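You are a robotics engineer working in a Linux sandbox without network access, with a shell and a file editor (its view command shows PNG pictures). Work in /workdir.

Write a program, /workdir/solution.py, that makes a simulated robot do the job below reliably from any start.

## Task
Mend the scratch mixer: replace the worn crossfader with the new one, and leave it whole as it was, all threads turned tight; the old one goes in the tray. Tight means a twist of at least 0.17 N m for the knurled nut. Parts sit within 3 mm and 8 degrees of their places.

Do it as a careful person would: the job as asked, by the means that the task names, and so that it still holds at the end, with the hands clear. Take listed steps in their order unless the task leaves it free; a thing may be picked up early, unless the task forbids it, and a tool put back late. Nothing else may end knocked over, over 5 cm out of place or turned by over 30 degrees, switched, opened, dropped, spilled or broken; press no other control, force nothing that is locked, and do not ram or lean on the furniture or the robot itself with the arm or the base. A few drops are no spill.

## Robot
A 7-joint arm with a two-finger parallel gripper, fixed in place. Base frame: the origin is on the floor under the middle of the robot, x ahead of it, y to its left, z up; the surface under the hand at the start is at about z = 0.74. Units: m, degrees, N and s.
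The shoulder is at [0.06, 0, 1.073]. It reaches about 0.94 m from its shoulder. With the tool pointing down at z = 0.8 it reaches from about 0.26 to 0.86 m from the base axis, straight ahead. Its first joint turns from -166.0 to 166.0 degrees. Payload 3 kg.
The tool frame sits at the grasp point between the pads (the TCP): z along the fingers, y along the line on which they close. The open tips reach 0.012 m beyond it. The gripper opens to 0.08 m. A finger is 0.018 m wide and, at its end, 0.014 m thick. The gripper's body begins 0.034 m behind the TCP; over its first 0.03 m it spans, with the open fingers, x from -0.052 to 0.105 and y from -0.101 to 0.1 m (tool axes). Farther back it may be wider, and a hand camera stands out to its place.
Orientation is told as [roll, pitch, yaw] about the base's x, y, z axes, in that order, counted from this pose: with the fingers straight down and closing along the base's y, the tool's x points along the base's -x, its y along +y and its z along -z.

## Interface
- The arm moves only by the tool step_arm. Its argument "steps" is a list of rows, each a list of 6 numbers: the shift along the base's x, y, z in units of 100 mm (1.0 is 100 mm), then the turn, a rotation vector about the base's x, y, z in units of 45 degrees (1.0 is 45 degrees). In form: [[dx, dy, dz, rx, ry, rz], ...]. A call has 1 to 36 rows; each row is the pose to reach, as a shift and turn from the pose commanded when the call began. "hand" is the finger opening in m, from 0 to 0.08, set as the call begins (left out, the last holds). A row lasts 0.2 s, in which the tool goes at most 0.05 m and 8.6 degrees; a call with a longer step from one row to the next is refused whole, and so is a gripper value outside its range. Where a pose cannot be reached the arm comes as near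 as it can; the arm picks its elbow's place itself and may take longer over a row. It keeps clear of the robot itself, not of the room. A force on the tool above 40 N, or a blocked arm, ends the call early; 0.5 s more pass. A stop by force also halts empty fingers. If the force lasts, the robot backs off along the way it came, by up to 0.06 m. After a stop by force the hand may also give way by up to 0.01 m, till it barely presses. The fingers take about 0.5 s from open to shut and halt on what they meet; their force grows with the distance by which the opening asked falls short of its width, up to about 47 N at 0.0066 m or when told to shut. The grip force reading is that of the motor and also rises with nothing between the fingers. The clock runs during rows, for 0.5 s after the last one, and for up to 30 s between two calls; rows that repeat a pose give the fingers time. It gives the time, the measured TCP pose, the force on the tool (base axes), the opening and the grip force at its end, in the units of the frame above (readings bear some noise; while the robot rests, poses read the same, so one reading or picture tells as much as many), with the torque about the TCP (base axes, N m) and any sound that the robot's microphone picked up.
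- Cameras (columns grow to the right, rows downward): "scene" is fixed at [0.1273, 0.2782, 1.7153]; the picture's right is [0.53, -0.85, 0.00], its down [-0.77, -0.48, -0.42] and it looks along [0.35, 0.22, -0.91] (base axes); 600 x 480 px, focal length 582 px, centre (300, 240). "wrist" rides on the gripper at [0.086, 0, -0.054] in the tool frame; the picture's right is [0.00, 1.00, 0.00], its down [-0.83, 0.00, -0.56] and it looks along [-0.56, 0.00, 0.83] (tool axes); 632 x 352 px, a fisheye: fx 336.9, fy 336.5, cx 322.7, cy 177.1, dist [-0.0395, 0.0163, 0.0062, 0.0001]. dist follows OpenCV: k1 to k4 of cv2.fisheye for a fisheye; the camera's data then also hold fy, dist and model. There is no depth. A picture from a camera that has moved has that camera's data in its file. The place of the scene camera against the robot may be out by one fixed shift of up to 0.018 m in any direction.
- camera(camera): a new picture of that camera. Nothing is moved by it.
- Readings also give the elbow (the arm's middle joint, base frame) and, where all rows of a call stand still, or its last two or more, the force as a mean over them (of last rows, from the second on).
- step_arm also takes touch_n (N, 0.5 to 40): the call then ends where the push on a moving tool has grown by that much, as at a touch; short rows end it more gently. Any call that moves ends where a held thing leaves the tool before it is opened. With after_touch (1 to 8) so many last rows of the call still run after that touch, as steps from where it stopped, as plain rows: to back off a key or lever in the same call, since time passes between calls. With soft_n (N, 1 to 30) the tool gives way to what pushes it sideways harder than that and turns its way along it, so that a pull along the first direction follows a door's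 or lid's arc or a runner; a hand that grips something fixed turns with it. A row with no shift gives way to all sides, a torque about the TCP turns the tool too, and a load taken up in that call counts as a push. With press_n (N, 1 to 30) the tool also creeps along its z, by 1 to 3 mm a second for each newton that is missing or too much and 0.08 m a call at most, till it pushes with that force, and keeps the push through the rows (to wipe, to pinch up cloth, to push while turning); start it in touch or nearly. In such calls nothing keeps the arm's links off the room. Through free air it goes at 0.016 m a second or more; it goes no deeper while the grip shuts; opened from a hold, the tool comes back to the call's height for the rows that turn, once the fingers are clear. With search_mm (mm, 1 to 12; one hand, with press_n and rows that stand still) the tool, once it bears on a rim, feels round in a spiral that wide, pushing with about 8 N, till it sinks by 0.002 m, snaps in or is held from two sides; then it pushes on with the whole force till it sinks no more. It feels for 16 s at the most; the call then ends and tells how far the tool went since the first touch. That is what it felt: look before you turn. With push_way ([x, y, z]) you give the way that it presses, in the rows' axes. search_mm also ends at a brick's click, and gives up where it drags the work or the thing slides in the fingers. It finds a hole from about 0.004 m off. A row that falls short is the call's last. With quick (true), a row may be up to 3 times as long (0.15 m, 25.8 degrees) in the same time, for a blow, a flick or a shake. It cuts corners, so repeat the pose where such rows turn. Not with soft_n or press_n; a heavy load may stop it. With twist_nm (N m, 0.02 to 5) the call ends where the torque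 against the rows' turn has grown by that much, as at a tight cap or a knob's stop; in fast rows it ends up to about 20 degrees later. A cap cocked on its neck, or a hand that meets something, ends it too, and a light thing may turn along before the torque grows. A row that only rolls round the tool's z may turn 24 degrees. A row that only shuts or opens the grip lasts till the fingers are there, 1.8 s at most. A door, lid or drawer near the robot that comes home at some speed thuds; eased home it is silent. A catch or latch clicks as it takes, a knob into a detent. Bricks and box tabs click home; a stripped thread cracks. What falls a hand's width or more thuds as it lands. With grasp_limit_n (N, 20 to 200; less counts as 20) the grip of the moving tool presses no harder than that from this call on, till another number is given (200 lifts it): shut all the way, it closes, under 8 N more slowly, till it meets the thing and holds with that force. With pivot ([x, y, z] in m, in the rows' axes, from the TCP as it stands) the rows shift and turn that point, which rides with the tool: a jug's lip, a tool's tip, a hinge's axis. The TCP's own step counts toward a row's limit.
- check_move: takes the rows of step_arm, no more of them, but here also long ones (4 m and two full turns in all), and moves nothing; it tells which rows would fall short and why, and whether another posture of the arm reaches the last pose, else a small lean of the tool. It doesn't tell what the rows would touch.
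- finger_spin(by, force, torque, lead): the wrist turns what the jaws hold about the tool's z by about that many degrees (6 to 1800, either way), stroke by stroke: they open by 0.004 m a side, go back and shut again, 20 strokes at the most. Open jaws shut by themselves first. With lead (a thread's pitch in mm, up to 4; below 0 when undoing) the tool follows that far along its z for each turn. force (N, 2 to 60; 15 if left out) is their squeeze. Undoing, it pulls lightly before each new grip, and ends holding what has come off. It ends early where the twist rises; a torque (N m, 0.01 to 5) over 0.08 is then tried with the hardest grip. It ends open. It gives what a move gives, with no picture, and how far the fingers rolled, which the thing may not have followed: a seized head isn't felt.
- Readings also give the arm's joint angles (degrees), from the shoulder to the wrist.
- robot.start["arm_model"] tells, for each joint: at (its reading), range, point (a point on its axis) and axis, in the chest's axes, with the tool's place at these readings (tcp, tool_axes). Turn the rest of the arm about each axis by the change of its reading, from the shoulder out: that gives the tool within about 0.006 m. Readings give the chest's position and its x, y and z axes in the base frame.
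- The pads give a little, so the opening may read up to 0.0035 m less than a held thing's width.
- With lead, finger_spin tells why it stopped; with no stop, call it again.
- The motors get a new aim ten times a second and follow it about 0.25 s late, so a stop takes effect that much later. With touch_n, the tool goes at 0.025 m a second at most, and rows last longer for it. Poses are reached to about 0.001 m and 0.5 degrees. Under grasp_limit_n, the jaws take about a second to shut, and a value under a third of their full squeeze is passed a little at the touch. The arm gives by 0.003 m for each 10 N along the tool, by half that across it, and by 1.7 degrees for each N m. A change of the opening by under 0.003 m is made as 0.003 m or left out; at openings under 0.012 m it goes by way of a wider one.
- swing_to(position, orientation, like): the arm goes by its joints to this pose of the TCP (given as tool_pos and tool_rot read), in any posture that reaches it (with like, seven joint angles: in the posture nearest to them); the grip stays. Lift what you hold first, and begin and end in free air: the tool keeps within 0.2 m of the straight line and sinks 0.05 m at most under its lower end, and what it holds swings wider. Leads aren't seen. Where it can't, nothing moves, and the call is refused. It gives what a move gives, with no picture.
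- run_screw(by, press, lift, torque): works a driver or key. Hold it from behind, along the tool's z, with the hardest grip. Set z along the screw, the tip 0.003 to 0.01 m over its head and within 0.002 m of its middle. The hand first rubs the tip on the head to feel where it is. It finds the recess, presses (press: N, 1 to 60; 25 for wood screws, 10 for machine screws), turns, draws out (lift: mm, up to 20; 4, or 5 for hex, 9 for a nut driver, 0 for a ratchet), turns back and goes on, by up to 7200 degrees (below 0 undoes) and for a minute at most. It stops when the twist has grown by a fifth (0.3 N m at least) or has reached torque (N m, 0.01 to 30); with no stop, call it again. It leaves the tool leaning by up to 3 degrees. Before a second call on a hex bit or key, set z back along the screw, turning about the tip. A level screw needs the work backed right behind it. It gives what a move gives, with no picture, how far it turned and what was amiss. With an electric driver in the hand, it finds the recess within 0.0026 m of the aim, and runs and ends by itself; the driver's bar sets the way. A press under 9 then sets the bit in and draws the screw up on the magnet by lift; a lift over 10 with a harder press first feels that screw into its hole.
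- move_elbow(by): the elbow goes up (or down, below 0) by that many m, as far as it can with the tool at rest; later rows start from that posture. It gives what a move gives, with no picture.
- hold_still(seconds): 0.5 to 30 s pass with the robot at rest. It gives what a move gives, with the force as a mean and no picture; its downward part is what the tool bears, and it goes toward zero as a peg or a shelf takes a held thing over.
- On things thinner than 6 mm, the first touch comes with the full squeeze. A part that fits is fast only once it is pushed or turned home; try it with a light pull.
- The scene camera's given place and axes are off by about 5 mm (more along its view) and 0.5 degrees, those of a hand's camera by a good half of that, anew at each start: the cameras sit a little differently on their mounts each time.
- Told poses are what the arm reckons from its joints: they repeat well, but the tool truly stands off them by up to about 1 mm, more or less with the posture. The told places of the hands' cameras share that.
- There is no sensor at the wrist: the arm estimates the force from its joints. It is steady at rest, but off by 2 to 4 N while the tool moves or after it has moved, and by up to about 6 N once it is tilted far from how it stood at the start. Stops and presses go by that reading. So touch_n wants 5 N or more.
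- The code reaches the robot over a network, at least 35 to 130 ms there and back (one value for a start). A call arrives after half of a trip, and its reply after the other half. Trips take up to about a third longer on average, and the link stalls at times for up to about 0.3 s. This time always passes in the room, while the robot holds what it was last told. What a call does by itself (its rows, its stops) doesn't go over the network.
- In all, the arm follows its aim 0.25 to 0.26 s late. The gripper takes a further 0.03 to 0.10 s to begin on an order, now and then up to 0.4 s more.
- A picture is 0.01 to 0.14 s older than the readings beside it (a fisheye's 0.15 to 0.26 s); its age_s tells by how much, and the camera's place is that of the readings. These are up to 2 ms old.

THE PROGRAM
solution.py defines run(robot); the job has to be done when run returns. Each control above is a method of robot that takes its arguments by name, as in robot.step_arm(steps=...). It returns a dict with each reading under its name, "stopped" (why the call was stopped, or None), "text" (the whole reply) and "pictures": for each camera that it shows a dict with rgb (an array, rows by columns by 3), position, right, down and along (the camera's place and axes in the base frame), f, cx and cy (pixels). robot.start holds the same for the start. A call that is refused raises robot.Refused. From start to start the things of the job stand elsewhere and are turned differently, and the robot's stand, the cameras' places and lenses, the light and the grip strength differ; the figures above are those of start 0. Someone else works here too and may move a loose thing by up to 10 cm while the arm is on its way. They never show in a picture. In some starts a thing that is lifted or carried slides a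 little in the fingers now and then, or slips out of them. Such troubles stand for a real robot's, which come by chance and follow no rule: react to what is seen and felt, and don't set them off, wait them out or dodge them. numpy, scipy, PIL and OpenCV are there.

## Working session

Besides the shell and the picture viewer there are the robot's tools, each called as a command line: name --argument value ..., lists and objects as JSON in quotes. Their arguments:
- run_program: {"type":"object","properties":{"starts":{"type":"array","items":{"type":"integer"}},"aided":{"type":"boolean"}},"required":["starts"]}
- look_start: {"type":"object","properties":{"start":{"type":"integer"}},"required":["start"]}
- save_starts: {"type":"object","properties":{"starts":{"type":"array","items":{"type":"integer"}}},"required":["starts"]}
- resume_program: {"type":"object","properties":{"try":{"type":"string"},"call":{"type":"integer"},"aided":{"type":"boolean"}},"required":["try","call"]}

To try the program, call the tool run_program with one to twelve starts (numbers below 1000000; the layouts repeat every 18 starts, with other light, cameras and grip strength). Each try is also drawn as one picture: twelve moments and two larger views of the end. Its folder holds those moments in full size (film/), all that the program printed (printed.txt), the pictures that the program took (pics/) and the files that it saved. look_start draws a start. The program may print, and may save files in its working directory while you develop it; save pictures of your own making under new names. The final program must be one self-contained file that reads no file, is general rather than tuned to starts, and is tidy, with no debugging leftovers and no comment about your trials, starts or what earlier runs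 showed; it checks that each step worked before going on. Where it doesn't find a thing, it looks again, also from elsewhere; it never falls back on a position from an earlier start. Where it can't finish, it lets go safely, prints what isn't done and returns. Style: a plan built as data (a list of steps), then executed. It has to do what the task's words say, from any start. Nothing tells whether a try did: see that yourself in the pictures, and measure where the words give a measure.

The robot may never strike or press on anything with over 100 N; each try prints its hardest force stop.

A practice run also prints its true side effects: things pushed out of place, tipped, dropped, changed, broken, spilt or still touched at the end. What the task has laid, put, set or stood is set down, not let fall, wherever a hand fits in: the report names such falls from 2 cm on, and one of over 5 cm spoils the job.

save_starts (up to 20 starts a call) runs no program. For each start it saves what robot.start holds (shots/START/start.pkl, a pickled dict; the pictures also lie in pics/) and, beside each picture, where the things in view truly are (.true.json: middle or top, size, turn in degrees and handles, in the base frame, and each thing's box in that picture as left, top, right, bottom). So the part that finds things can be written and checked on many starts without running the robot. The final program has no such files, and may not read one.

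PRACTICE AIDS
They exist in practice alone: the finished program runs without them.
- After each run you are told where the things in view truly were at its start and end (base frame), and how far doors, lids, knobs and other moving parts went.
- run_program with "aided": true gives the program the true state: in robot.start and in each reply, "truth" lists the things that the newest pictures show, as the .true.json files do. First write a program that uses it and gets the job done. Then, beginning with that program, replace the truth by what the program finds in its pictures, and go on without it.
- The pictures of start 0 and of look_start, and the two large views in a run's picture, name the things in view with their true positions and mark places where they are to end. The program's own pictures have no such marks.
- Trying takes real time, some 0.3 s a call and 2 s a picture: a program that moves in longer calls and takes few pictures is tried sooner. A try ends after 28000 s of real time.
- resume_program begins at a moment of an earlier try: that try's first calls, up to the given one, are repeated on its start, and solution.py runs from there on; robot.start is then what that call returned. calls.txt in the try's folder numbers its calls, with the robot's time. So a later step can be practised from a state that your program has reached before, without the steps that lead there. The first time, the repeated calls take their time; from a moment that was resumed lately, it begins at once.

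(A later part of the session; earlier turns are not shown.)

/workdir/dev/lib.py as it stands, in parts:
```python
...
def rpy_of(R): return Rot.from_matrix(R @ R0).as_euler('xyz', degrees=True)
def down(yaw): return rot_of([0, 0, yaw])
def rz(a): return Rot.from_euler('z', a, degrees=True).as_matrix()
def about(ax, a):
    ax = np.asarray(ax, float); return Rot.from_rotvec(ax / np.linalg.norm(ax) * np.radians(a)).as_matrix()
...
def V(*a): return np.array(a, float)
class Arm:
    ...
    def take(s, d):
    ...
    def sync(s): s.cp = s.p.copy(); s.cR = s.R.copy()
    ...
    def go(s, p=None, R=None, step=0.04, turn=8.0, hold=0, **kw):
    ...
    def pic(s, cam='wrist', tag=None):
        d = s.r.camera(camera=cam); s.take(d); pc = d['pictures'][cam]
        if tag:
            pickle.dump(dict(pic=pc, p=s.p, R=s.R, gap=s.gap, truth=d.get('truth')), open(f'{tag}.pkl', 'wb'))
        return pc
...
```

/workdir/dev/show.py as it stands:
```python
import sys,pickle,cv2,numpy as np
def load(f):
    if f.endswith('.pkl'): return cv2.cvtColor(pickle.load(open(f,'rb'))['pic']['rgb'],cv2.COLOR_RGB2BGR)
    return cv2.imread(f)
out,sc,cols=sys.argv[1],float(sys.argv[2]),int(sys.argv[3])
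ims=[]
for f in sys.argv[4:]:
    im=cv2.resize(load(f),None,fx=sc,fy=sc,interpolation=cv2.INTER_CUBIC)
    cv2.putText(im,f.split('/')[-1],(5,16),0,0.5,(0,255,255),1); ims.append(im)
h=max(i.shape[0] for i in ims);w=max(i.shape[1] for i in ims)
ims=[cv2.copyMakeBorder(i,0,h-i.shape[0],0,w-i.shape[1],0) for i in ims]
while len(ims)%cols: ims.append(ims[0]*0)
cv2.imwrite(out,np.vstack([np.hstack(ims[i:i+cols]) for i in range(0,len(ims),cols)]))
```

View /workdir/pics/a.png

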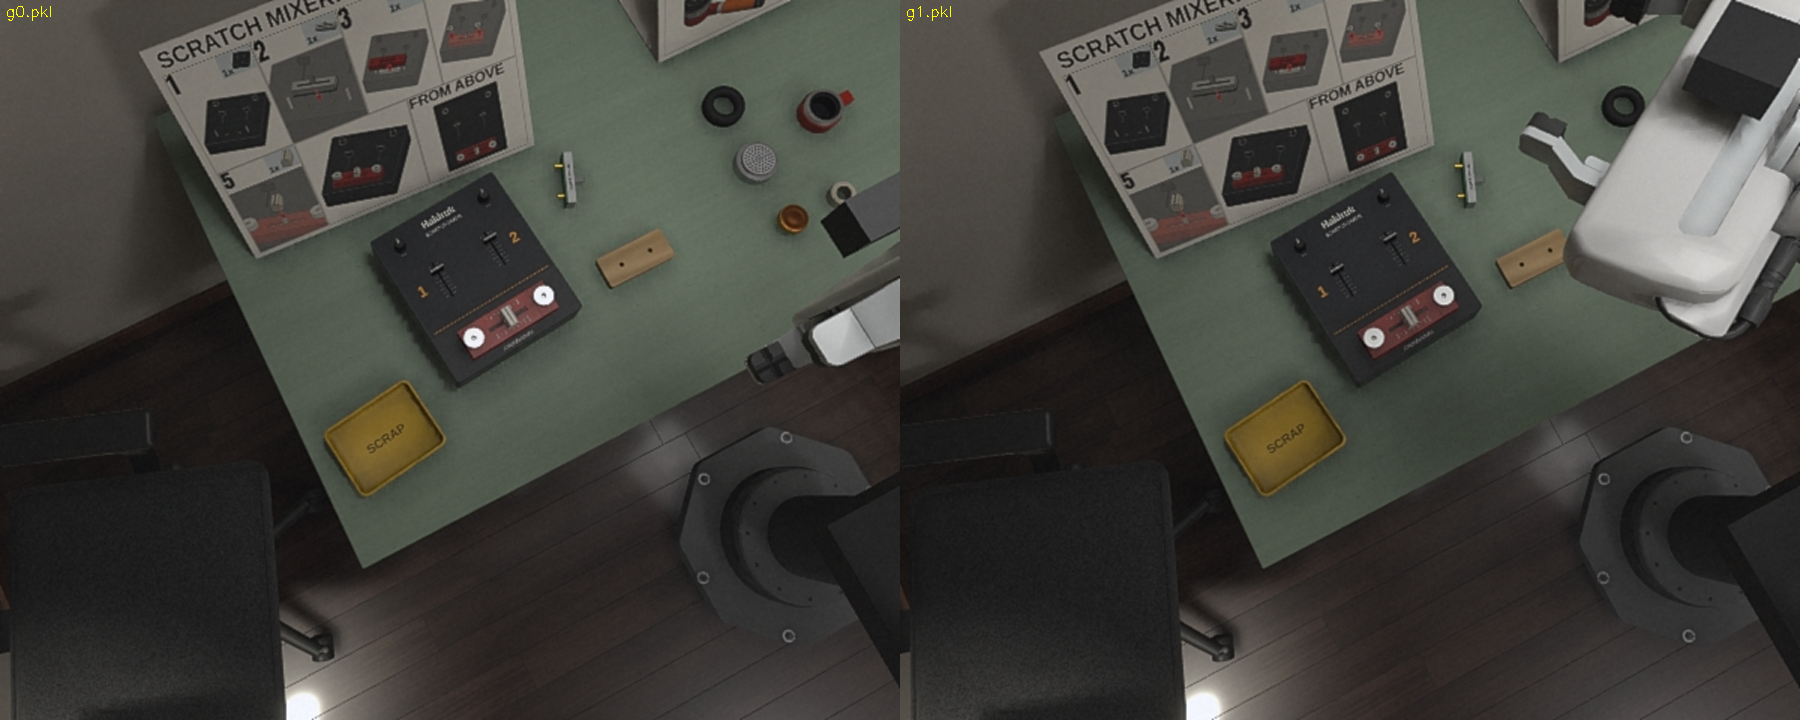

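View /workdir/runs/003_start1/film.png

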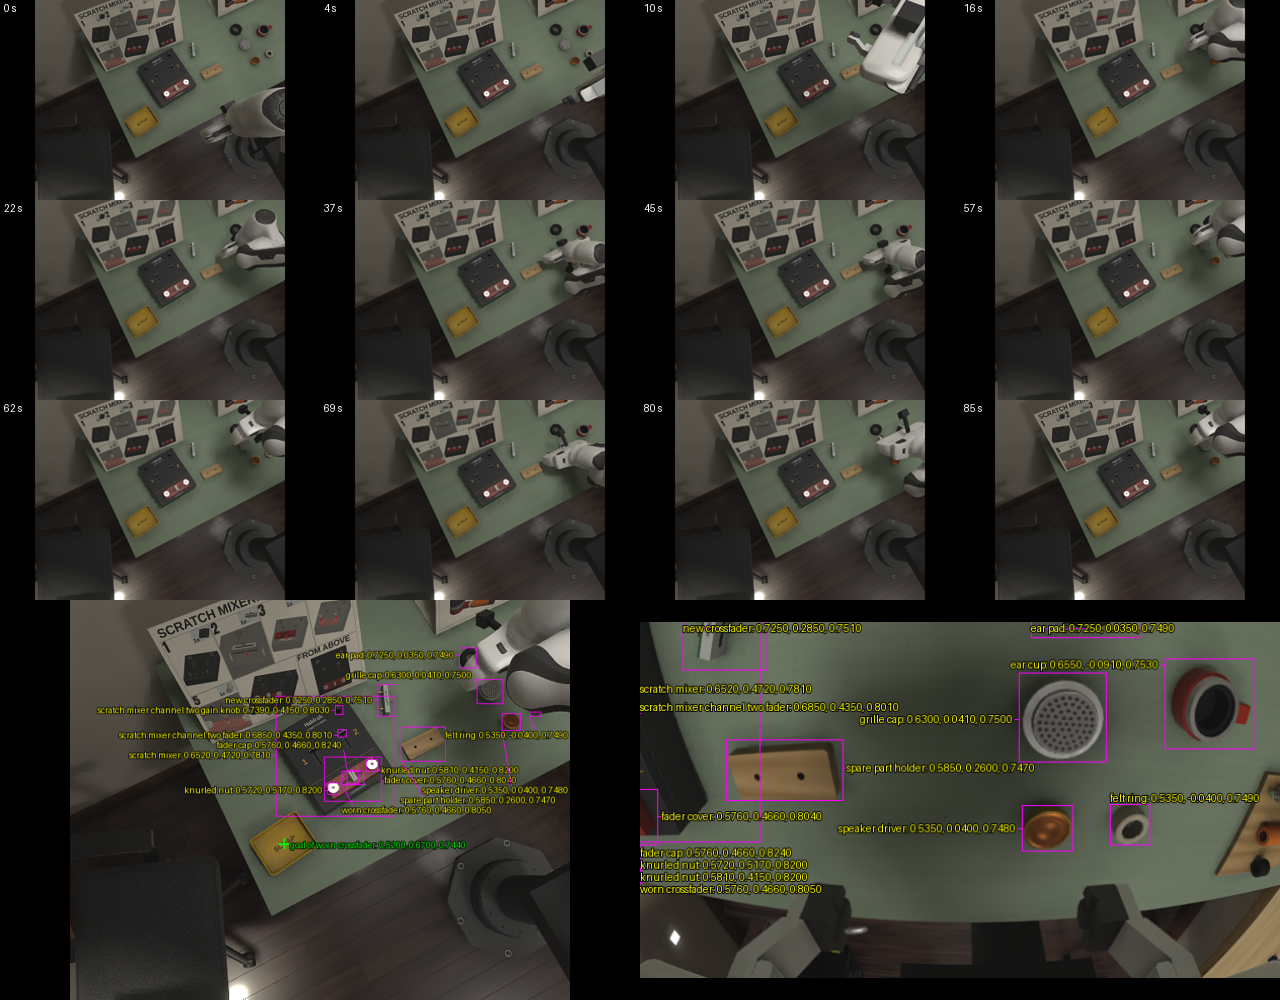

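```bash
cd /workdir; cat > dev/vis.py <<'EOF'
import numpy as np, cv2, pickle, json
def project(pic, P):
    d = np.asarray(P, float) - pic['position']
    x, y, z = d @ pic['right'], d @ pic['down'], d @ pic['along']
    if pic.get('model') == 'fisheye':
        r = np.maximum(np.hypot(x, y), 1e-12); t = np.arctan2(r, z); k = pic['dist']; t2 = t * t
        s = t * (1 + t2 * (k[0] + t2 * (k[1] + t2 * (k[2] + t2 * k[3])))) / r
        return np.stack([pic['f'] * x * s + pic['cx'], pic['fy'] * y * s + pic['cy']], -1)
    z = np.maximum(z, 1e-6)
    return np.stack([pic['f'] * x / z + pic['cx'], pic['f'] * y / z + pic['cy']], -1)
def rays(pic, uv):
    uv = np.asarray(uv, float)
    x = (uv[..., 0] - pic['cx']) / pic['f']; y = (uv[..., 1] - pic['cy']) / pic.get('fy', pic['f']); z = np.ones_like(x)
    if pic.get('model') == 'fisheye':
        r = np.maximum(np.hypot(x, y), 1e-12); t = r.copy(); k = pic['dist']
        for _ in range(8):
            t2 = t * t; t = r / (1 + t2 * (k[0] + t2 * (k[1] + t2 * (k[2] + t2 * k[3]))))
        x, y, z = x / r * np.sin(t), y / r * np.sin(t), np.cos(t)
    d = x[..., None] * pic['right'] + y[..., None] * pic['down'] + z[..., None] * pic['along']
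    return d / np.linalg.norm(d, axis=-1, keepdims=True)
def on_plane(pic, uv, z):
    d = rays(pic, uv); return pic['position'] + d * ((z - pic['position'][2]) / d[..., 2])[..., None]
def ortho(pic, z, x0, x1, y0, y1, res):
    X, Y = np.meshgrid(np.arange(x1, x0, -res), np.arange(y1, y0, -res), indexing='ij')
    uv = project(pic, np.stack([X, Y, X * 0 + z], -1)).astype(np.float32)
    return cv2.remap(pic['rgb'], uv[..., 0], uv[..., 1], cv2.INTER_CUBIC)
def truth(s):
    T = {}
    for c in ['scene', 'wrist']:
        for t in json.load(open(f'/workdir/shots/{s}/pics/000_{c}.true.json'))['things']: T[t['name']] = t
    return T
def start(s): return pickle.load(open(f'/workdir/shots/{s}/start.pkl', 'rb'))
EOF
cd dev; python3 - <<'EOF'
from vis import *
ims=[]
for s in range(18):
    d=start(s); im=ortho(d['pictures']['scene'],0.745,0.2,1.0,-0.4,0.85,0.0033); w=ortho(d['pictures']['wrist'],0.745,0.2,1.0,-0.4,0.85,0.0033)
    m=im.sum(2)==0; im[m]=w[m]
    im=np.clip(im*1.4,0,255).astype(np.uint8)[...,::-1].copy()
    for r in (0.4,0.6,0.8): cv2.circle(im,(int(0.85/.0033),int(1/.0033)),int(r/.0033),(255,255,0),1)
    cv2.putText(im,str(s),(5,20),0,0.7,(0,255,255),2); ims.append(im)
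ims+=[ims[0]*0]*2
cv2.imwrite('../pics/a.png',np.vstack([np.hstack(ims[i:i+5]) for i in range(0,20,5)]))
EOF
```

```text
(no output)
```

View /workdir/pics/a.png

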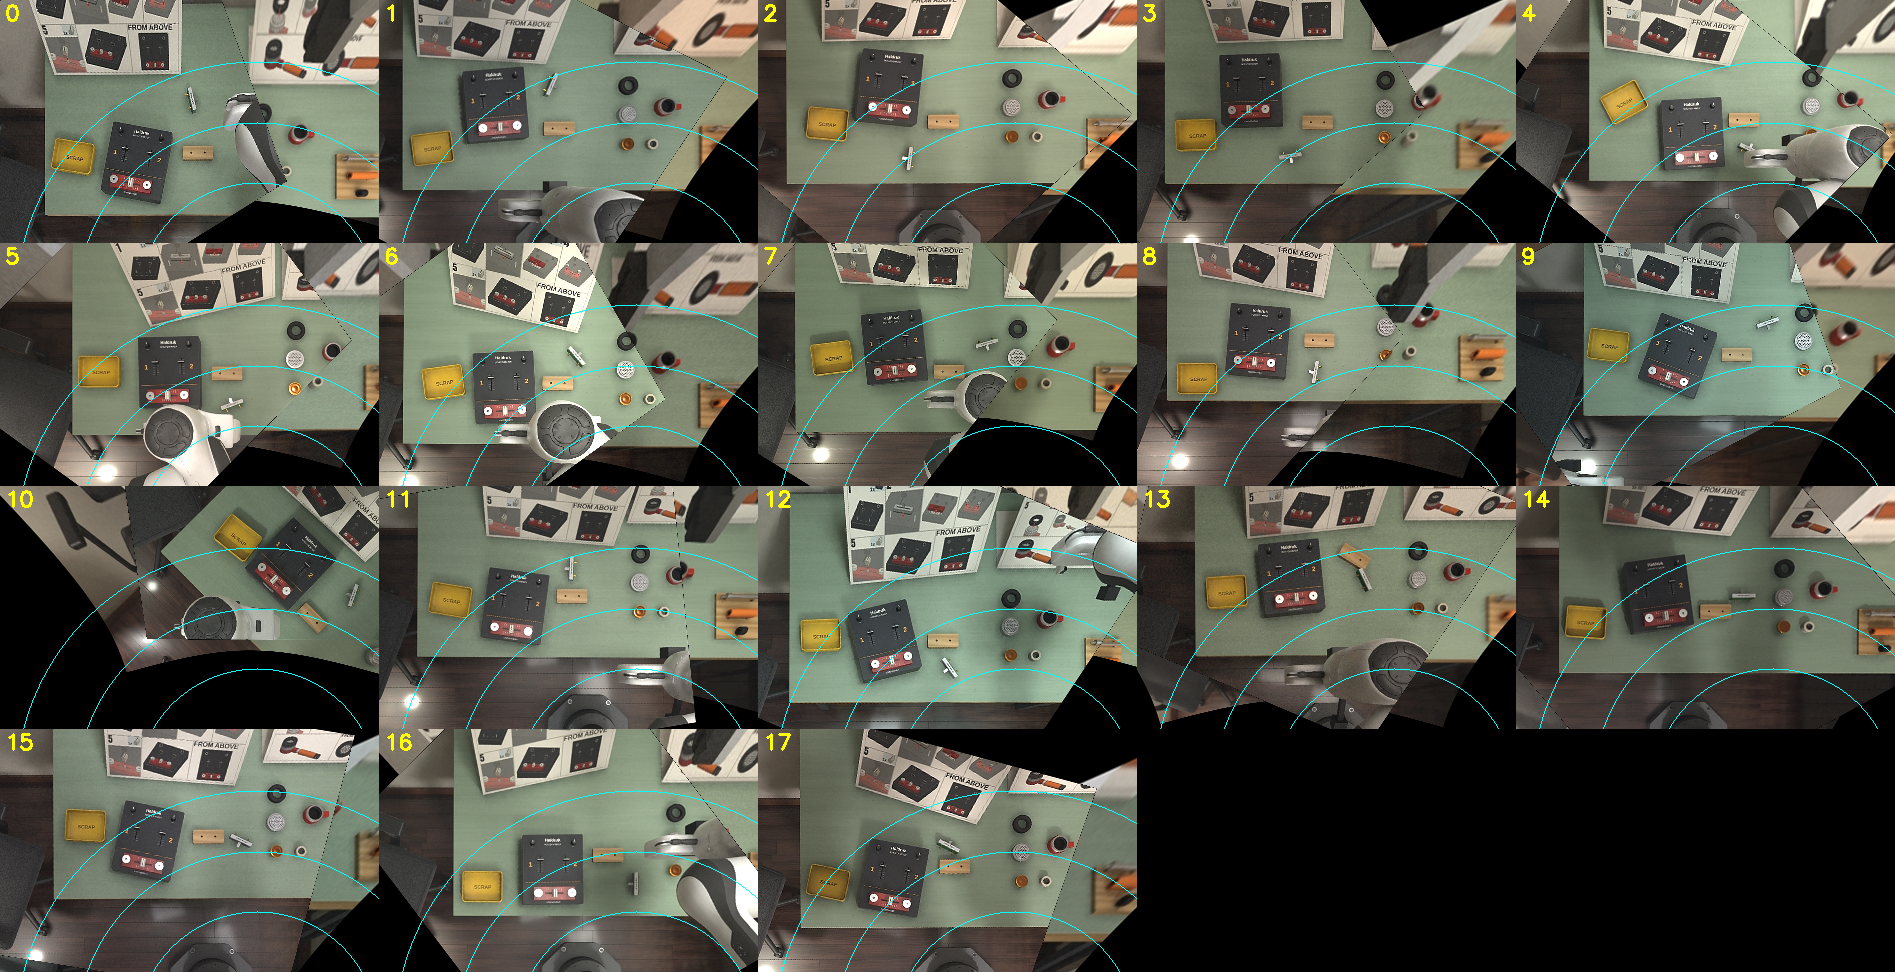

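```bash
cd /workdir; cat >> dev/lib.py <<'EOF'
def brief(a, tag=''):
    d=a.d; extra=[l for l in d['text'].split('\n') if not l.startswith(('chest','elbow','joint','time_s','tool_','contact_','moment','finger_gap','grip_force'))]
    print(f"#{tag} t={d.get('time_s')} p={np.round(a.p*1000,1).tolist()} r={d.get('tool_rot')} F={d.get('contact_force')} M={d.get('moment')} gap={a.gap*1000:.1f} g={d.get('grip_force')}", ' / '.join(extra)[:400])
def tru(a, *names):
    for t in a.tl:
        if any(n in t['name'] for n in names) and 'channel' not in t['name']: print('   T', t['name'], t.get('centre'), t.get('yaw'), t.get('tilt'), t.get('foot_top_z'))
def call(a, name, **kw):
    d=a.take(getattr(a.r,name)(**kw)); a.sync(); brief(a,name); return d
EOF
cat > dev/e3.py <<'EOF'
def run(robot):
    a = Arm(robot)
    T = dict(a.truth)
    c = V(*T['fader cover']['centre']); yaw = T['fader cover']['yaw'] + 90
    ax = rz(yaw) @ V(0,1,0)
    a.go(V(c[0], c[1], 1.0), down(yaw), hand=0.036)
    a.go(V(c[0], c[1], 0.86), hold=1); a.pic(tag='cap0')
    a.go(V(c[0], c[1], 0.829), step=0.01, hold=1); brief(a,'at cap'); a.pic(tag='cap1')
    a.go(hand=0.0, grasp_limit_n=30, hold=2); brief(a,'shut'); a.pic(tag='cap2')
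    for k in range(6):
        a.go(a.cp+V(0,0,0.002), hold=2); brief(a,'pull')
    a.go(a.cp+V(0,0,0.04)); a.pic(tag='cap3'); tru(a,'cap','worn')
    P=V(0.36,0.2,0)
    a.go(P+V(0,0,0.89)); a.go(P+V(0,0,0.765)); a.go(P+V(0,0,0.745),step=0.002,touch_n=6); brief(a,'set')
    a.go(hand=0.036,hold=1); a.go(P+V(0,0,0.79)); a.pic(tag='cap4'); tru(a,'fader cap')
    a.go(P+V(0,0,0.89))
    n=c-ax*0.051
    a.go(V(n[0],n[1],0.89)); a.go(V(n[0],n[1],0.86),hand=0.04); a.pic(tag='nut0')
    a.go(V(n[0],n[1],0.827),step=0.01,hold=1); a.pic(tag='nut1'); tru(a,'nut')
    for k in range(6):
        d=call(a,'finger_spin',by=-360,force=30,lead=-1.0); a.pic(tag=f'nut2_{k}'); tru(a,'nut')
        if a.gap<0.026: break
    print(d.keys())
    a.go(a.cp+V(0,0,0.04),step=0.005); brief(a); a.pic(tag='nut3'); tru(a,'nut')
EOF
cat dev/lib.py dev/e3.py > solution.py
```

```text
(no output)
```

run_program --starts '[0]' --aided true

```text
start 0: the program ran to its end; ended at 233 s after 41 calls; force stops 0; side effects: none; picture: runs/004_start0/film.png
truly, at the start (base frame, m): scratch mixer middle [0.443, 0.406, 0.781], turned -101.0 degrees; fader cover middle [0.369, 0.42, 0.804], turned -101.0 degrees; fader cap middle [0.369, 0.42, 0.824], turned -101.0 degrees; new crossfader middle [0.658, 0.228, 0.751], turned 13.0 degrees; knurled nut middle [0.378, 0.47, 0.82], turned -101.0 degrees; knurled nut middle [0.359, 0.37, 0.82], turned -101.0 degrees; worn crossfader middle [0.369, 0.42, 0.805], turned -101.0 degrees; scrap tray top [0.471, 0.618, 0.744], turned -100.0 degrees; speaker driver middle [0.435, -0.01, 0.748], turned -90.0 degrees; grille cap middle [0.53, -0.01, 0.75], turned -90.0 degrees; spare part holder middle [0.485, 0.21, 0.747], turned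 -90.0 degrees; felt ring middle [0.435, -0.09, 0.749], turned -90.0 degrees; scratch mixer channel two gain knob middle [0.512, 0.328, 0.803], turned to 0.0 degrees (shut -140.0, open 140.0); scratch mixer channel two fader middle [0.465, 0.361, 0.801], slid to 0.036 (shut 0.0, open 0.045); ear pad middle [0.625, -0.015, 0.749], turned -90.0 degrees; ear cup middle [0.555, -0.141, 0.753], turned -90.0 degrees
truly, at the end (base frame, m): scratch mixer middle [0.443, 0.405, 0.781], turned -101.0 degrees; fader cover middle [0.368, 0.42, 0.804], turned -101.0 degrees; fader cap middle [0.359, 0.2, 0.749], turned -101.0 degrees; new crossfader middle [0.658, 0.228, 0.751], turned 13.0 degrees; knurled nut middle [0.377, 0.47, 0.82], turned -101.0 degrees; knurled nut middle [0.358, 0.369, 0.825], turned -101.0 degrees; worn crossfader middle [0.368, 0.42, 0.805], turned -101.0 degrees; scrap tray top [0.471, 0.618, 0.744], turned -100.0 degrees; scratch mixer channel two fader middle [0.464, 0.361, 0.801], slid to 0.036 (shut 0.0, open 0.045); scratch mixer channel one fader middle [0.479, 0.439, 0.801], slid to 0.036 (shut 0.0, open 0.045); scratch mixer channel two gain knob middle [0.511, 0.327, 0.803], turned to 0.0 degrees (shut -140.0, open 140.0); scratch mixer channel one gain knob middle [0.535, 0.453, 0.803], turned to 0.0 degrees (shut -140.0, open 140.0); spare part holder middle [0.485, 0.21, 0.747], turned -90.0 degrees; tray middle [0.471, 0.618, 0.752], turned -100.0 degrees
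truly, parts that move: scratch mixer channel two gain knob turns from -140 (shut) to 140 (open) degrees: 0 at the start, 0 to 0 on the way, 0 at the end; scratch mixer channel two fader slides from 0 (shut) to 45 (open) mm: 36 at the start, 36 to 36 on the way, 36 at the end; scratch mixer channel one fader slides from 0 (shut) to 45 (open) mm: 36 at the start, 36 to 36 on the way, 36 at the end; scratch mixer channel one gain knob turns from -140 (shut) to 140 (open) degrees: 0 at the start, 0 to 0 on the way, 0 at the end
.74, 0.757]
   T knurled nut [0.378, 0.47, 0.82] -101.0 0 [0.813, 0.828]
   T knurled nut [0.359, 0.37, 0.82] -101.0 0 [0.813, 0.828]
#finger_spin t=52.7 p=[358.9, 369.9, 828.8] r=[0.3, 0.2, 169.0] F=[0.2, 0.6, -0.8] M=[0.0, 0.05, -0.01] gap=37.8 g=0.0 mean force: [0.08, 0.61, -0.87] / fingers rolled: -360.0 / strokes: 3
   T knurled nut [0.378, 0.47, 0.82] -101.0 0 [0.813, 0.828]
   T knurled nut [0.359, 0.37, 0.821] -101.0 0 [0.814, 0.829]
#finger_spin t=88.2 p=[358.9, 370.1, 830.2] r=[0.5, 0.1, 169.0] F=[0.9, 1.4, 0.0] M=[-0.1, -0.01, 0.01] gap=37.8 g=0.0 mean force: [0.94, 1.46, -0.09] / fingers rolled: -360.0 / strokes: 4
   T knurled nut [0.378, 0.47, 0.82] -101.0 0 [0.813, 0.828]
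   T knurled nut [0.359, 0.37, 0.822] -101.0 0 [0.815, 0.83]
#finger_spin t=123.7 p=[358.9, 370.0, 831.8] r=[0.8, -0.1, 169.1] F=[-0.2, 0.2, -0.3] M=[0.1, -0.14, -0.04] gap=37.8 g=0.0 mean force: [-0.27, 0.19, -0.29] / fingers rolled: -360.0 / strokes: 4
   T knurled nut [0.378, 0.47, 0.82] -101.0 0 [0.813, 0.828]
   T knurled nut [0.359, 0.369, 0.823] -101.0 0 [0.815, 0.83]
#finger_spin t=158.9 p=[357.5, 370.2, 832.6] r=[1.0, -0.4, 169.1] F=[0.2, 1.4, -0.9] M=[-0.13, 0.13, 0.05] gap=37.8 g=0.0 mean force: [0.21, 1.42, -0.98] / fingers rolled: -360.0 / strokes: 4
   T knurled nut [0.377, 0.47, 0.82] -101.0 0 [0.813, 0.828]
   T knurled nut [0.359, 0.369, 0.824] -101.0 0 [0.816, 0.831]
#finger_spin t=195.1 p=[358.2, 370.2, 834.9] r=[1.3, -0.2, 169.6] F=[0.1, 1.9, -0.6] M=[-0.14, -0.04, -0.07] gap=37.8 g=0.1 mean force: [0.06, 1.9, -0.55] / fingers rolled: -360.0 / strokes: 4
   T knurled nut [0.377, 0.47, 0.82] -101.0 0 [0.813, 0.828]
   T knurled nut [0.359, 0.369, 0.824] -101.0 0 [0.817, 0.832]
#finger_spin t=230.1 p=[358.2, 369.9, 836.7] r=[1.6, 0.0, 169.5] F=[0.0, 0.7, -0.7] M=[0.02, -0.02, -0.17] gap=37.8 g=0.0 mean force: [0.06, 0.61, -0.73] / fingers rolled: -360.0 / strokes: 4
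   T knurled nut [0.377, 0.47, 0.82] -101.0 0 [0.813, 0.828]
   T knurled nut [0.358, 0.369, 0.825] -101.0 0 [0.818, 0.833]
dict_keys(['stopped', 'text', 'time_s', 'tool_pos', 'tool_rot', 'contact_force', 'mean force', 'moment', 'finger_gap', 'grip_force', 'joint angles', 'elbow', 'chest position', 'chest axes', 'fingers rolled', 'strokes', 'truth', 'pictures'])
# t=232.4 p=[358.3, 370.1, 876.7] r=[1.6, 0.0, 169.5] F=[1.4, 0.6, -1.6] M=[-0.03, 0.13, -0.11] gap=37.8 g=0.0 
   T knurled nut [0.377, 0.47, 0.82] -101.0 0 [0.813, 0.828]
   T knurled nut [0.358, 0.369, 0.825] -101.0 0 [0.818, 0.833]
```

```bash
cd /workdir/runs/004_start0; head -17 printed.txt | cut -c1-400;  python3 ../../dev/show.py ../../pics/a.png 1 3 cap1.pkl cap2.pkl cap3.pkl cap4.pkl nut1.pkl nut3.pkl
```

```text
#at cap t=5.7 p=[369.1, 420.0, 829.6] r=[0.0, -0.1, -10.8] F=[1.6, 2.2, 0.3] M=[-0.01, 0.17, -0.07] gap=35.7 g=0.0 
#shut t=7.7 p=[369.1, 420.3, 829.1] r=[0.0, -0.1, -10.8] F=[0.7, 2.4, 0.9] M=[-0.01, 0.01, -0.01] gap=14.7 g=24.8 mean force: [0.88, 2.46, 0.66]
#pull t=8.9 p=[369.1, 420.2, 830.8] r=[0.0, -0.1, -10.8] F=[0.8, 2.5, -0.2] M=[0.07, 0.02, -0.26] gap=14.7 g=24.7 mean force: [0.8, 2.61, -0.1]
#pull t=10.0 p=[369.0, 420.3, 833.3] r=[0.0, -0.1, -10.8] F=[1.3, 2.3, 0.1] M=[0.03, 0.22, -0.2] gap=14.7 g=25.2 mean force: [1.26, 2.5, 0.09]
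#pull t=11.2 p=[369.1, 420.2, 834.7] r=[0.0, -0.1, -10.8] F=[1.2, 2.2, -0.2] M=[0.03, 0.1, -0.09] gap=14.7 g=24.7 mean force: [1.14, 2.22, -0.17]
#pull t=12.3 p=[369.0, 420.3, 836.9] r=[0.0, -0.1, -10.8] F=[1.7, 2.0, -1.0] M=[-0.04, 0.22, 0.09] gap=14.7 g=25.1 mean force: [1.6, 2.06, -0.93]
#pull t=13.4 p=[368.9, 420.5, 838.8] r=[0.0, -0.1, -10.8] F=[0.6, 0.9, -1.0] M=[-0.04, 0.17, 0.06] gap=14.7 g=24.5 mean force: [0.5, 0.91, -1.04]
#pull t=14.6 p=[369.0, 420.2, 841.0] r=[0.0, -0.1, -10.8] F=[-0.2, 0.5, -1.3] M=[0.1, 0.16, -0.01] gap=14.7 g=24.7 mean force: [-0.1, 0.5, -1.26]
   T fader cap [0.368, 0.419, 0.876] -101.0 1 [0.867, 0.884]
   T worn crossfader [0.369, 0.42, 0.805] -101.0 0 [0.785, 0.825]
#set t=21.0 p=[359.7, 200.0, 753.6] r=[0.0, -0.1, -10.8] F=[0.6, 2.0, 0.5] M=[-0.07, 0.04, -0.29] gap=14.7 g=25.0 stopped in row 8: the force on the tool changed by as much as was asked; the commanded pose now lies on the row's line, as far along as the tool got
   T fader cap [0.359, 0.2, 0.749] -101.0 0 [0.74, 0.757]
   T knurled nut [0.378, 0.47, 0.82] -101.0 0 [0.813, 0.828]
   T knurled nut [0.359, 0.37, 0.82] -101.0 0 [0.813, 0.828]
#finger_spin t=52.7 p=[358.9, 369.9, 828.8] r=[0.3, 0.2, 169.0] F=[0.2, 0.6, -0.8] M=[0.0, 0.05, -0.01] gap=37.8 g=0.0 mean force: [0.08, 0.61, -0.87] / fingers rolled: -360.0 / strokes: 3
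   T knurled nut [0.378, 0.47, 0.82] -101.0 0 [0.813, 0.828]
   T knurled nut [0.359, 0.37, 0.821] -101.0 0 [0.814, 0.829]
```

View /workdir/pics/a.png

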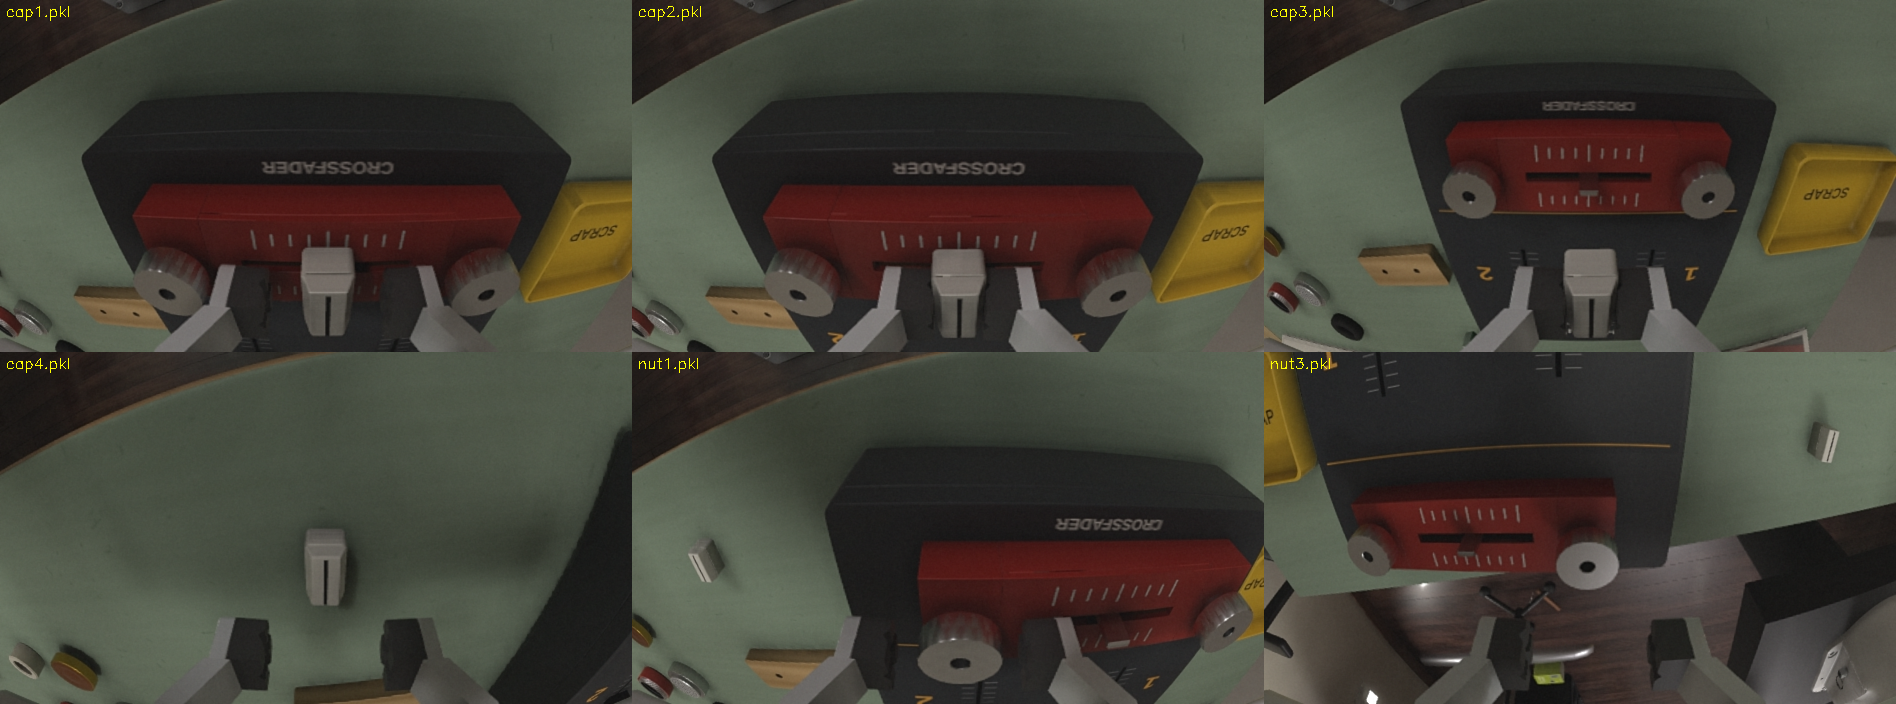

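```bash
cd /workdir; tail -5 runs/004_start0/calls.txt; cat > dev/e4.py <<'EOF'
def rows_spin(ang, dz, hold=0):
    n=int(np.ceil(abs(ang)/23.5))
    r=[[0,0,float(dz*10*k/n),0,0,float(ang/45*k/n)] for k in range(1,n+1)]
    return r+[r[-1]]*hold
def run(robot):
    a = Arm(robot)
    a.pic(); tru(a,'nut')
    n=[t for t in a.tl if 'nut' in t['name']]; n=max(n,key=lambda t:t['centre'][2]); c=V(*n['centre'])
    a.go(V(c[0],c[1],0.87),down(169),hand=0.036)
    a.go(V(c[0],c[1],n['foot_top_z'][0]+0.014),step=0.01,hold=1); brief(a); print(a.d['text'])
    d=call(a,'finger_spin',by=-1800,force=30,lead=-0.8); a.pic(tag='n1'); tru(a,'nut')
    if a.gap>0.028:
        d=call(a,'finger_spin',by=-1800,force=30,lead=-0.8); a.pic(tag='n2'); tru(a,'nut')
    if a.gap>0.028:
        d=call(a,'finger_spin',by=-1800,force=30,lead=-0.8); a.pic(tag='n3'); tru(a,'nut')
    a.go(a.cp+V(0,0,0.04),step=0.005); brief(a); a.pic(tag='n4'); tru(a,'nut')
EOF
cat dev/lib.py dev/e4.py > solution.py
```

```text
37 195.1 s camera
38 230.1 s finger_spin
39 230.1 s camera
40 232.4 s step_arm
41 232.5 s camera
```

resume_program --try "004_start0" --call 41 --aided true

```text
start 0: the program ran to its end; ended at 245 s after 7 calls; force stops 0; side effects: fader nut1 is still touched; picture: runs/005_start0/film.png
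truly, at the start (base frame, m): scratch mixer middle [0.443, 0.406, 0.781], turned -101.0 degrees; fader cover middle [0.369, 0.42, 0.804], turned -101.0 degrees; fader cap middle [0.369, 0.42, 0.824], turned -101.0 degrees; new crossfader middle [0.658, 0.228, 0.751], turned 13.0 degrees; knurled nut middle [0.378, 0.47, 0.82], turned -101.0 degrees; knurled nut middle [0.359, 0.37, 0.82], turned -101.0 degrees; worn crossfader middle [0.369, 0.42, 0.805], turned -101.0 degrees; scrap tray top [0.471, 0.618, 0.744], turned -100.0 degrees; speaker driver middle [0.435, -0.01, 0.748], turned -90.0 degrees; grille cap middle [0.53, -0.01, 0.75], turned -90.0 degrees; spare part holder middle [0.485, 0.21, 0.747], turned -90.0 degrees; felt ring middle [0.435, -0.09, 0.749], turned -90.0 degrees; scratch mixer channel two gain knob middle [0.512, 0.328, 0.803], turned to 0.0 degrees (shut -140.0, open 140.0); scratch mixer channel two fader middle [0.465, 0.361, 0.801], slid to 0.036 (shut 0.0, open 0.045); ear pad middle [0.625, -0.015, 0.749], turned -90.0 degrees; ear cup middle [0.555, -0.141, 0.753], turned -90.0 degrees
truly, at the end (base frame, m): scratch mixer middle [0.442, 0.405, 0.781], turned -101.0 degrees; fader cover middle [0.368, 0.419, 0.804], turned -101.0 degrees; new crossfader middle [0.658, 0.228, 0.751], turned 13.0 degrees; knurled nut middle [0.377, 0.469, 0.82], turned -100.0 degrees; knurled nut middle [0.358, 0.369, 0.87], turned 9.0 degrees; worn crossfader middle [0.368, 0.419, 0.805], turned -101.0 degrees; scrap tray top [0.471, 0.618, 0.744], turned -100.0 degrees; scratch mixer channel two fader middle [0.464, 0.361, 0.801], slid to 0.036 (shut 0.0, open 0.045); scratch mixer channel one fader middle [0.479, 0.439, 0.801], slid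 to 0.036 (shut 0.0, open 0.045); scratch mixer channel two gain knob middle [0.511, 0.327, 0.803], turned to 0.0 degrees (shut -140.0, open 140.0); scratch mixer channel one gain knob middle [0.535, 0.453, 0.803], turned to 0.0 degrees (shut -140.0, open 140.0); spare part holder middle [0.485, 0.21, 0.747], turned -90.0 degrees; tray middle [0.471, 0.618, 0.752], turned -100.0 degrees; speaker driver middle [0.435, -0.01, 0.748], turned -90.0 degrees; grille cap middle [0.53, -0.01, 0.75], turned -90.0 degrees
truly, parts that move: scratch mixer channel two gain knob turns from -140 (shut) to 140 (open) degrees: 0 at the start, 0 to 0 on the way, 0 at the end; scratch mixer channel two fader slides from 0 (shut) to 45 (open) mm: 36 at the start, 36 to 36 on the way, 36 at the end; scratch mixer channel one fader slides from 0 (shut) to 45 (open) mm: 36 at the start, 36 to 36 on the way, 36 at the end; scratch mixer channel one gain knob turns from -140 (shut) to 140 (open) degrees: 0 at the start, 0 to 0 on the way, 0 at the end
   T knurled nut [0.377, 0.47, 0.82] -101.0 0 [0.813, 0.828]
   T knurled nut [0.358, 0.369, 0.825] -101.0 0 [0.818, 0.833]
# t=234.8 p=[357.4, 368.9, 832.1] r=[0.2, 0.1, 169.0] F=[0.0, 0.1, 0.6] M=[0.01, 0.0, -0.06] gap=37.8 g=0.0 
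time_s: 234.8
tool_pos: [0.3574, 0.3689, 0.8321]
tool_rot: [0.2, 0.1, 169.0]
contact_force: [0.0, 0.1, 0.6]
moment: [0.01, 0.0, -0.06]
finger_gap: 0.0378
grip_force: 0.0
joint angles: [1.0, 21.7, 45.6, 140.5, -34.2, 28.4, -93.6]
elbow: [0.2291, 0.0619, 1.345]
joints allow a turn about the tool's z of: [280.0, -130.0]
chest position: [0.0001, 0.0, 1.0731]
chest axes: [[1.0, 0.0, 0.0], [0.0, 1.0, 0.0], [0.0, 0.0, 1.0]]
#finger_spin t=242.6 p=[357.9, 369.4, 837.3] r=[0.1, -0.2, -80.9] F=[0.9, 0.8, -1.8] M=[0.05, 0.26, -0.21] gap=23.8 g=27.9 fingers rolled: -110.0 / strokes: 2 / stopped: it has come off its thread and is still held
   T knurled nut [0.377, 0.469, 0.82] -100.0 0 [0.813, 0.828]
   T knurled nut [0.358, 0.369, 0.83] 9.0 0 [0.823, 0.838]
# t=245.0 p=[357.5, 369.2, 877.3] r=[0.1, -0.2, -80.9] F=[0.4, 1.9, -1.7] M=[-0.11, -0.02, -0.07] gap=23.8 g=28.0 
   T knurled nut [0.377, 0.469, 0.82] -100.0 0 [0.813, 0.828]
   T knurled nut [0.358, 0.369, 0.87] 9.0 0 [0.863, 0.878]
```

```bash
cd /workdir; ls runs; cat runs/005*/printed.txt | cut -c1-500
```

```text
002_start0
003_start1
004_start0
005_start0
   T knurled nut [0.377, 0.47, 0.82] -101.0 0 [0.813, 0.828]
   T knurled nut [0.358, 0.369, 0.825] -101.0 0 [0.818, 0.833]
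# t=234.8 p=[357.4, 368.9, 832.1] r=[0.2, 0.1, 169.0] F=[0.0, 0.1, 0.6] M=[0.01, 0.0, -0.06] gap=37.8 g=0.0 
time_s: 234.8
tool_pos: [0.3574, 0.3689, 0.8321]
tool_rot: [0.2, 0.1, 169.0]
contact_force: [0.0, 0.1, 0.6]
moment: [0.01, 0.0, -0.06]
finger_gap: 0.0378
grip_force: 0.0
joint angles: [1.0, 21.7, 45.6, 140.5, -34.2, 28.4, -93.6]
elbow: [0.2291, 0.0619, 1.345]
joints allow a turn about the tool's z of: [280.0, -130.0]
chest position: [0.0001, 0.0, 1.0731]
chest axes: [[1.0, 0.0, 0.0], [0.0, 1.0, 0.0], [0.0, 0.0, 1.0]]
#finger_spin t=242.6 p=[357.9, 369.4, 837.3] r=[0.1, -0.2, -80.9] F=[0.9, 0.8, -1.8] M=[0.05, 0.26, -0.21] gap=23.8 g=27.9 fingers rolled: -110.0 / strokes: 2 / stopped: it has come off its thread and is still held
   T knurled nut [0.377, 0.469, 0.82] -100.0 0 [0.813, 0.828]
   T knurled nut [0.358, 0.369, 0.83] 9.0 0 [0.823, 0.838]
# t=245.0 p=[357.5, 369.2, 877.3] r=[0.1, -0.2, -80.9] F=[0.4, 1.9, -1.7] M=[-0.11, -0.02, -0.07] gap=23.8 g=28.0 
   T knurled nut [0.377, 0.469, 0.82] -100.0 0 [0.813, 0.828]
   T knurled nut [0.358, 0.369, 0.87] 9.0 0 [0.863, 0.878]
```

```bash
cd /workdir; ls -l --time-style=full-iso runs/*/solution.py runs/*/film.png dev/e*.py | awk '{print $7,$9}' | sort; cd runs/005_start0; cat calls.txt | tail -9; python3 ../../dev/show.py ../../pics/a.png 1.5 2 n1.pkl n4.pkl
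```

```text
00:00:00.000000000 runs/002_start0/film.png
00:00:00.000000000 runs/003_start1/film.png
00:00:00.000000000 runs/004_start0/film.png
00:00:00.000000000 runs/005_start0/film.png
19:02:19.065389254 dev/e1.py
19:02:37.578157080 runs/002_start0/solution.py
19:05:23.976878503 dev/e2.py
19:05:41.325936455 runs/003_start1/solution.py
19:10:13.635480368 dev/e3.py
19:10:34.867317035 runs/004_start0/solution.py
19:18:30.325974323 dev/e4.py
19:18:50.034276021 runs/005_start0/solution.py
40 232.4 s step_arm
41 232.5 s camera
42 232.6 s camera
43 233.3 s step_arm
44 234.8 s step_arm
45 242.6 s finger_spin
46 242.6 s camera
47 245.0 s step_arm
48 245.0 s camera
```

View /workdir/pics/a.png

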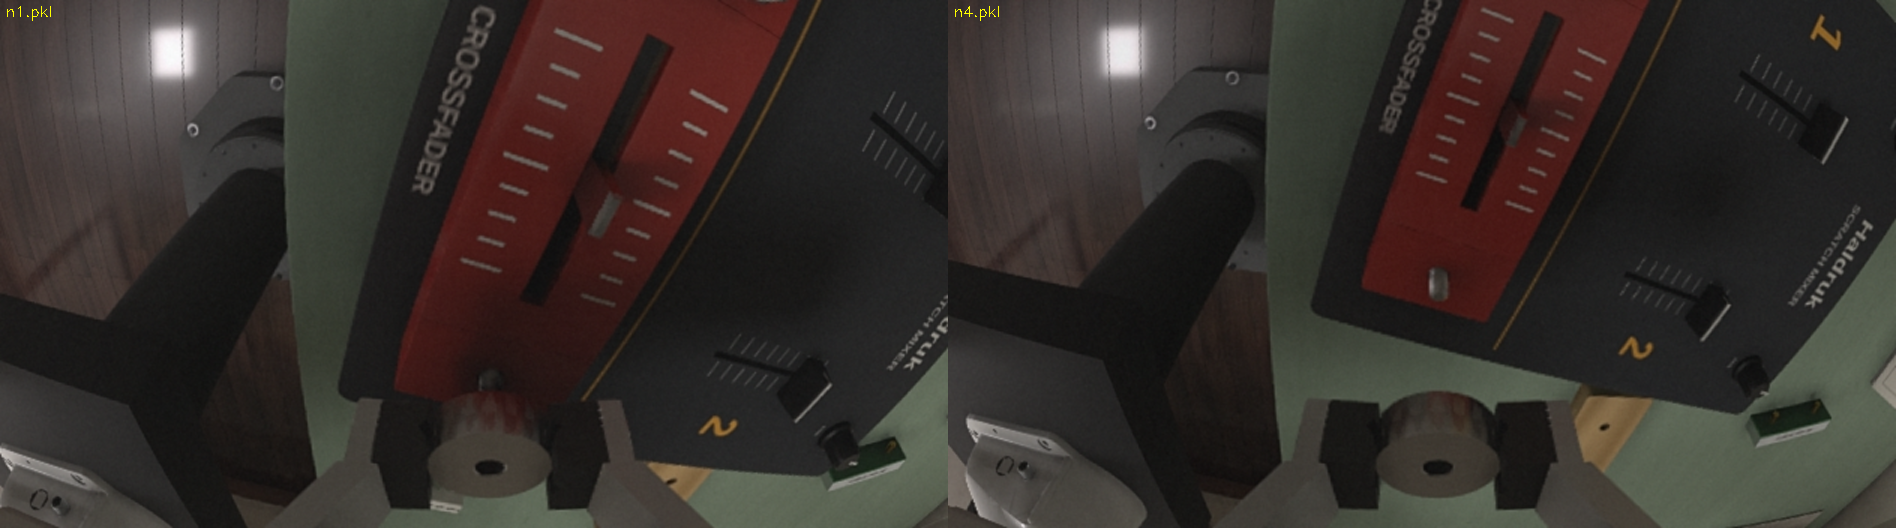

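```bash
cd /workdir; cat >> dev/lib.py <<'EOF'
def roll(a, ang, hand=None, lift=0.0, rate=23.5, **kw):
    n=int(np.ceil(abs(ang)/rate)); z=-a.cR[:,2]
    rows=[[0.]*6] if hand is not None else []
    if lift: rows.append([0,0,lift*10,0,0,0])
    rows+=[[0,0,lift*10]+[float(x) for x in z*ang/45*k/n] for k in range(1,n+1)]
    if hand is not None: kw['hand']=hand
    d=a.take(a.r.step_arm(steps=rows,**kw))
    if d['stopped'] or 'out of reach' in d['text']: a.sync()
    else: a.cR=about(z,ang)@a.cR; a.cp=a.cp+V(0,0,lift)
    return d
def q7(a): return a.d['joint angles'][6]
def put(a,P,zc,yaw,opening):
    a.go(V(P[0],P[1],0.89),down(yaw)); a.go(V(P[0],P[1],zc+0.006)); a.go(V(P[0],P[1],zc-0.006),step=0.002,touch_n=6); brief(a,'set')
    a.go(hand=opening); a.go(V(P[0],P[1],0.79))
EOF
cat > dev/e5.py <<'EOF'
def run(robot):
    a = Arm(robot)
    c=V(0.358,0.369,0)
    a.go(V(c[0],c[1],0.87),down(169),hand=0.036)
    a.go(V(c[0],c[1],0.832),step=0.01,hold=1)
    d=call(a,'finger_spin',by=-1800,force=30,lead=-0.8)
    a.go(a.cp+V(0,0,0.04),step=0.01); roll(a,-200); 
    put(a,(0.36,0.13),0.754,30,0.036); a.pic(tag='nutT'); tru(a,'nut')
    a.go(V(0.36,0.13,0.89))
    c=V(0.377,0.4695,0)
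    a.go(V(c[0],c[1],0.88),down(0),step=0.06,turn=18,quick=True); brief(a,'quick'); print(a.cp, a.d['joint angles'])
    roll(a,q7(a)-95); a.go(V(c[0],c[1],0.827),down(rpy_of(a.cR)[2]),step=0.02,hold=1); brief(a); print(a.d['joint angles'])
    for k in range(10):
        roll(a,280,hand=0.020,lift=0.0015 if k>5 else 0,grasp_limit_n=200); brief(a,f'turn{k}'); print(a.d['joint angles'], a.cp)
        if k>5:
            a.go(a.cp+V(0,0,0.002),hold=2); brief(a,'pull')
            if a.cp[2]-a.p[2]<0.0015: break
            a.go(a.cp-V(0,0,0.003))
        roll(a,-280,hand=0.032,lift=0.0006 if k<=5 else 0); brief(a,'back')
    a.go(a.cp+V(0,0,0.04),step=0.01); a.pic(tag='nutH'); tru(a,'nut','cover'); roll(a,-160)
    put(a,(0.43,0.10),0.754,30,0.036); a.pic(tag='nutT2'); tru(a,'nut'); a.go(V(0.43,0.1,0.89))
    c=V(0.368,0.419,0)
    a.go(V(c[0],c[1],0.87),down(-11),hand=0.06,step=0.06,turn=18,quick=True,hold=1); a.pic(tag='cov0'); tru(a,'cover')
    c=V(*a.truth['fader cover']['centre']); yaw=a.truth['fader cover']['yaw']+180
    a.go(V(c[0],c[1],0.87),down(yaw),step=0.06,turn=18,quick=True,hold=1); a.pic(tag='cov1')
    a.go(V(c[0],c[1],0.810),step=0.02,hold=1); a.go(hand=0,grasp_limit_n=30); brief(a,'cover'); a.pic(tag='cov2')
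    a.go(a.cp+V(0,0,0.004),hold=2); brief(a,'pull')
    a.go(a.cp+V(0,0,0.04),step=0.01); brief(a); a.pic(tag='cov3'); tru(a,'cover','worn')
    a.go(a.cp+V(0,0,0.04)); put(a,(0.56,0.12),0.755,90,0.06); a.pic(tag='cov4'); tru(a,'cover'); a.go(V(0.56,0.12,0.89))
    a.go(V(c[0],c[1],0.86),down(yaw-90),hand=0.05,step=0.06,turn=18,quick=True,hold=1); a.pic(tag='w0')
    a.go(V(c[0],c[1],0.86),down(yaw),step=0.06,turn=18,quick=True,hold=1); a.pic(tag='w1')
    a.go(V(c[0],c[1],0.809),step=0.02,hold=1); a.go(hand=0,grasp_limit_n=45); brief(a,'worn'); a.pic(tag='w2')
    for k in range(4):
        a.go(a.cp+V(0,0,0.002),hold=2); brief(a,'pull')
    a.go(a.cp+V(0,0,0.012),step=0.01,hold=1); brief(a); a.pic(tag='w3'); tru(a,'worn','mixer')
    a.go(a.cp+V(0,0,0.03),step=0.02,hold=1); a.pic(tag='w4')
EOF
cat dev/lib.py dev/e5.py > solution.py
```

```text
(no output)
```

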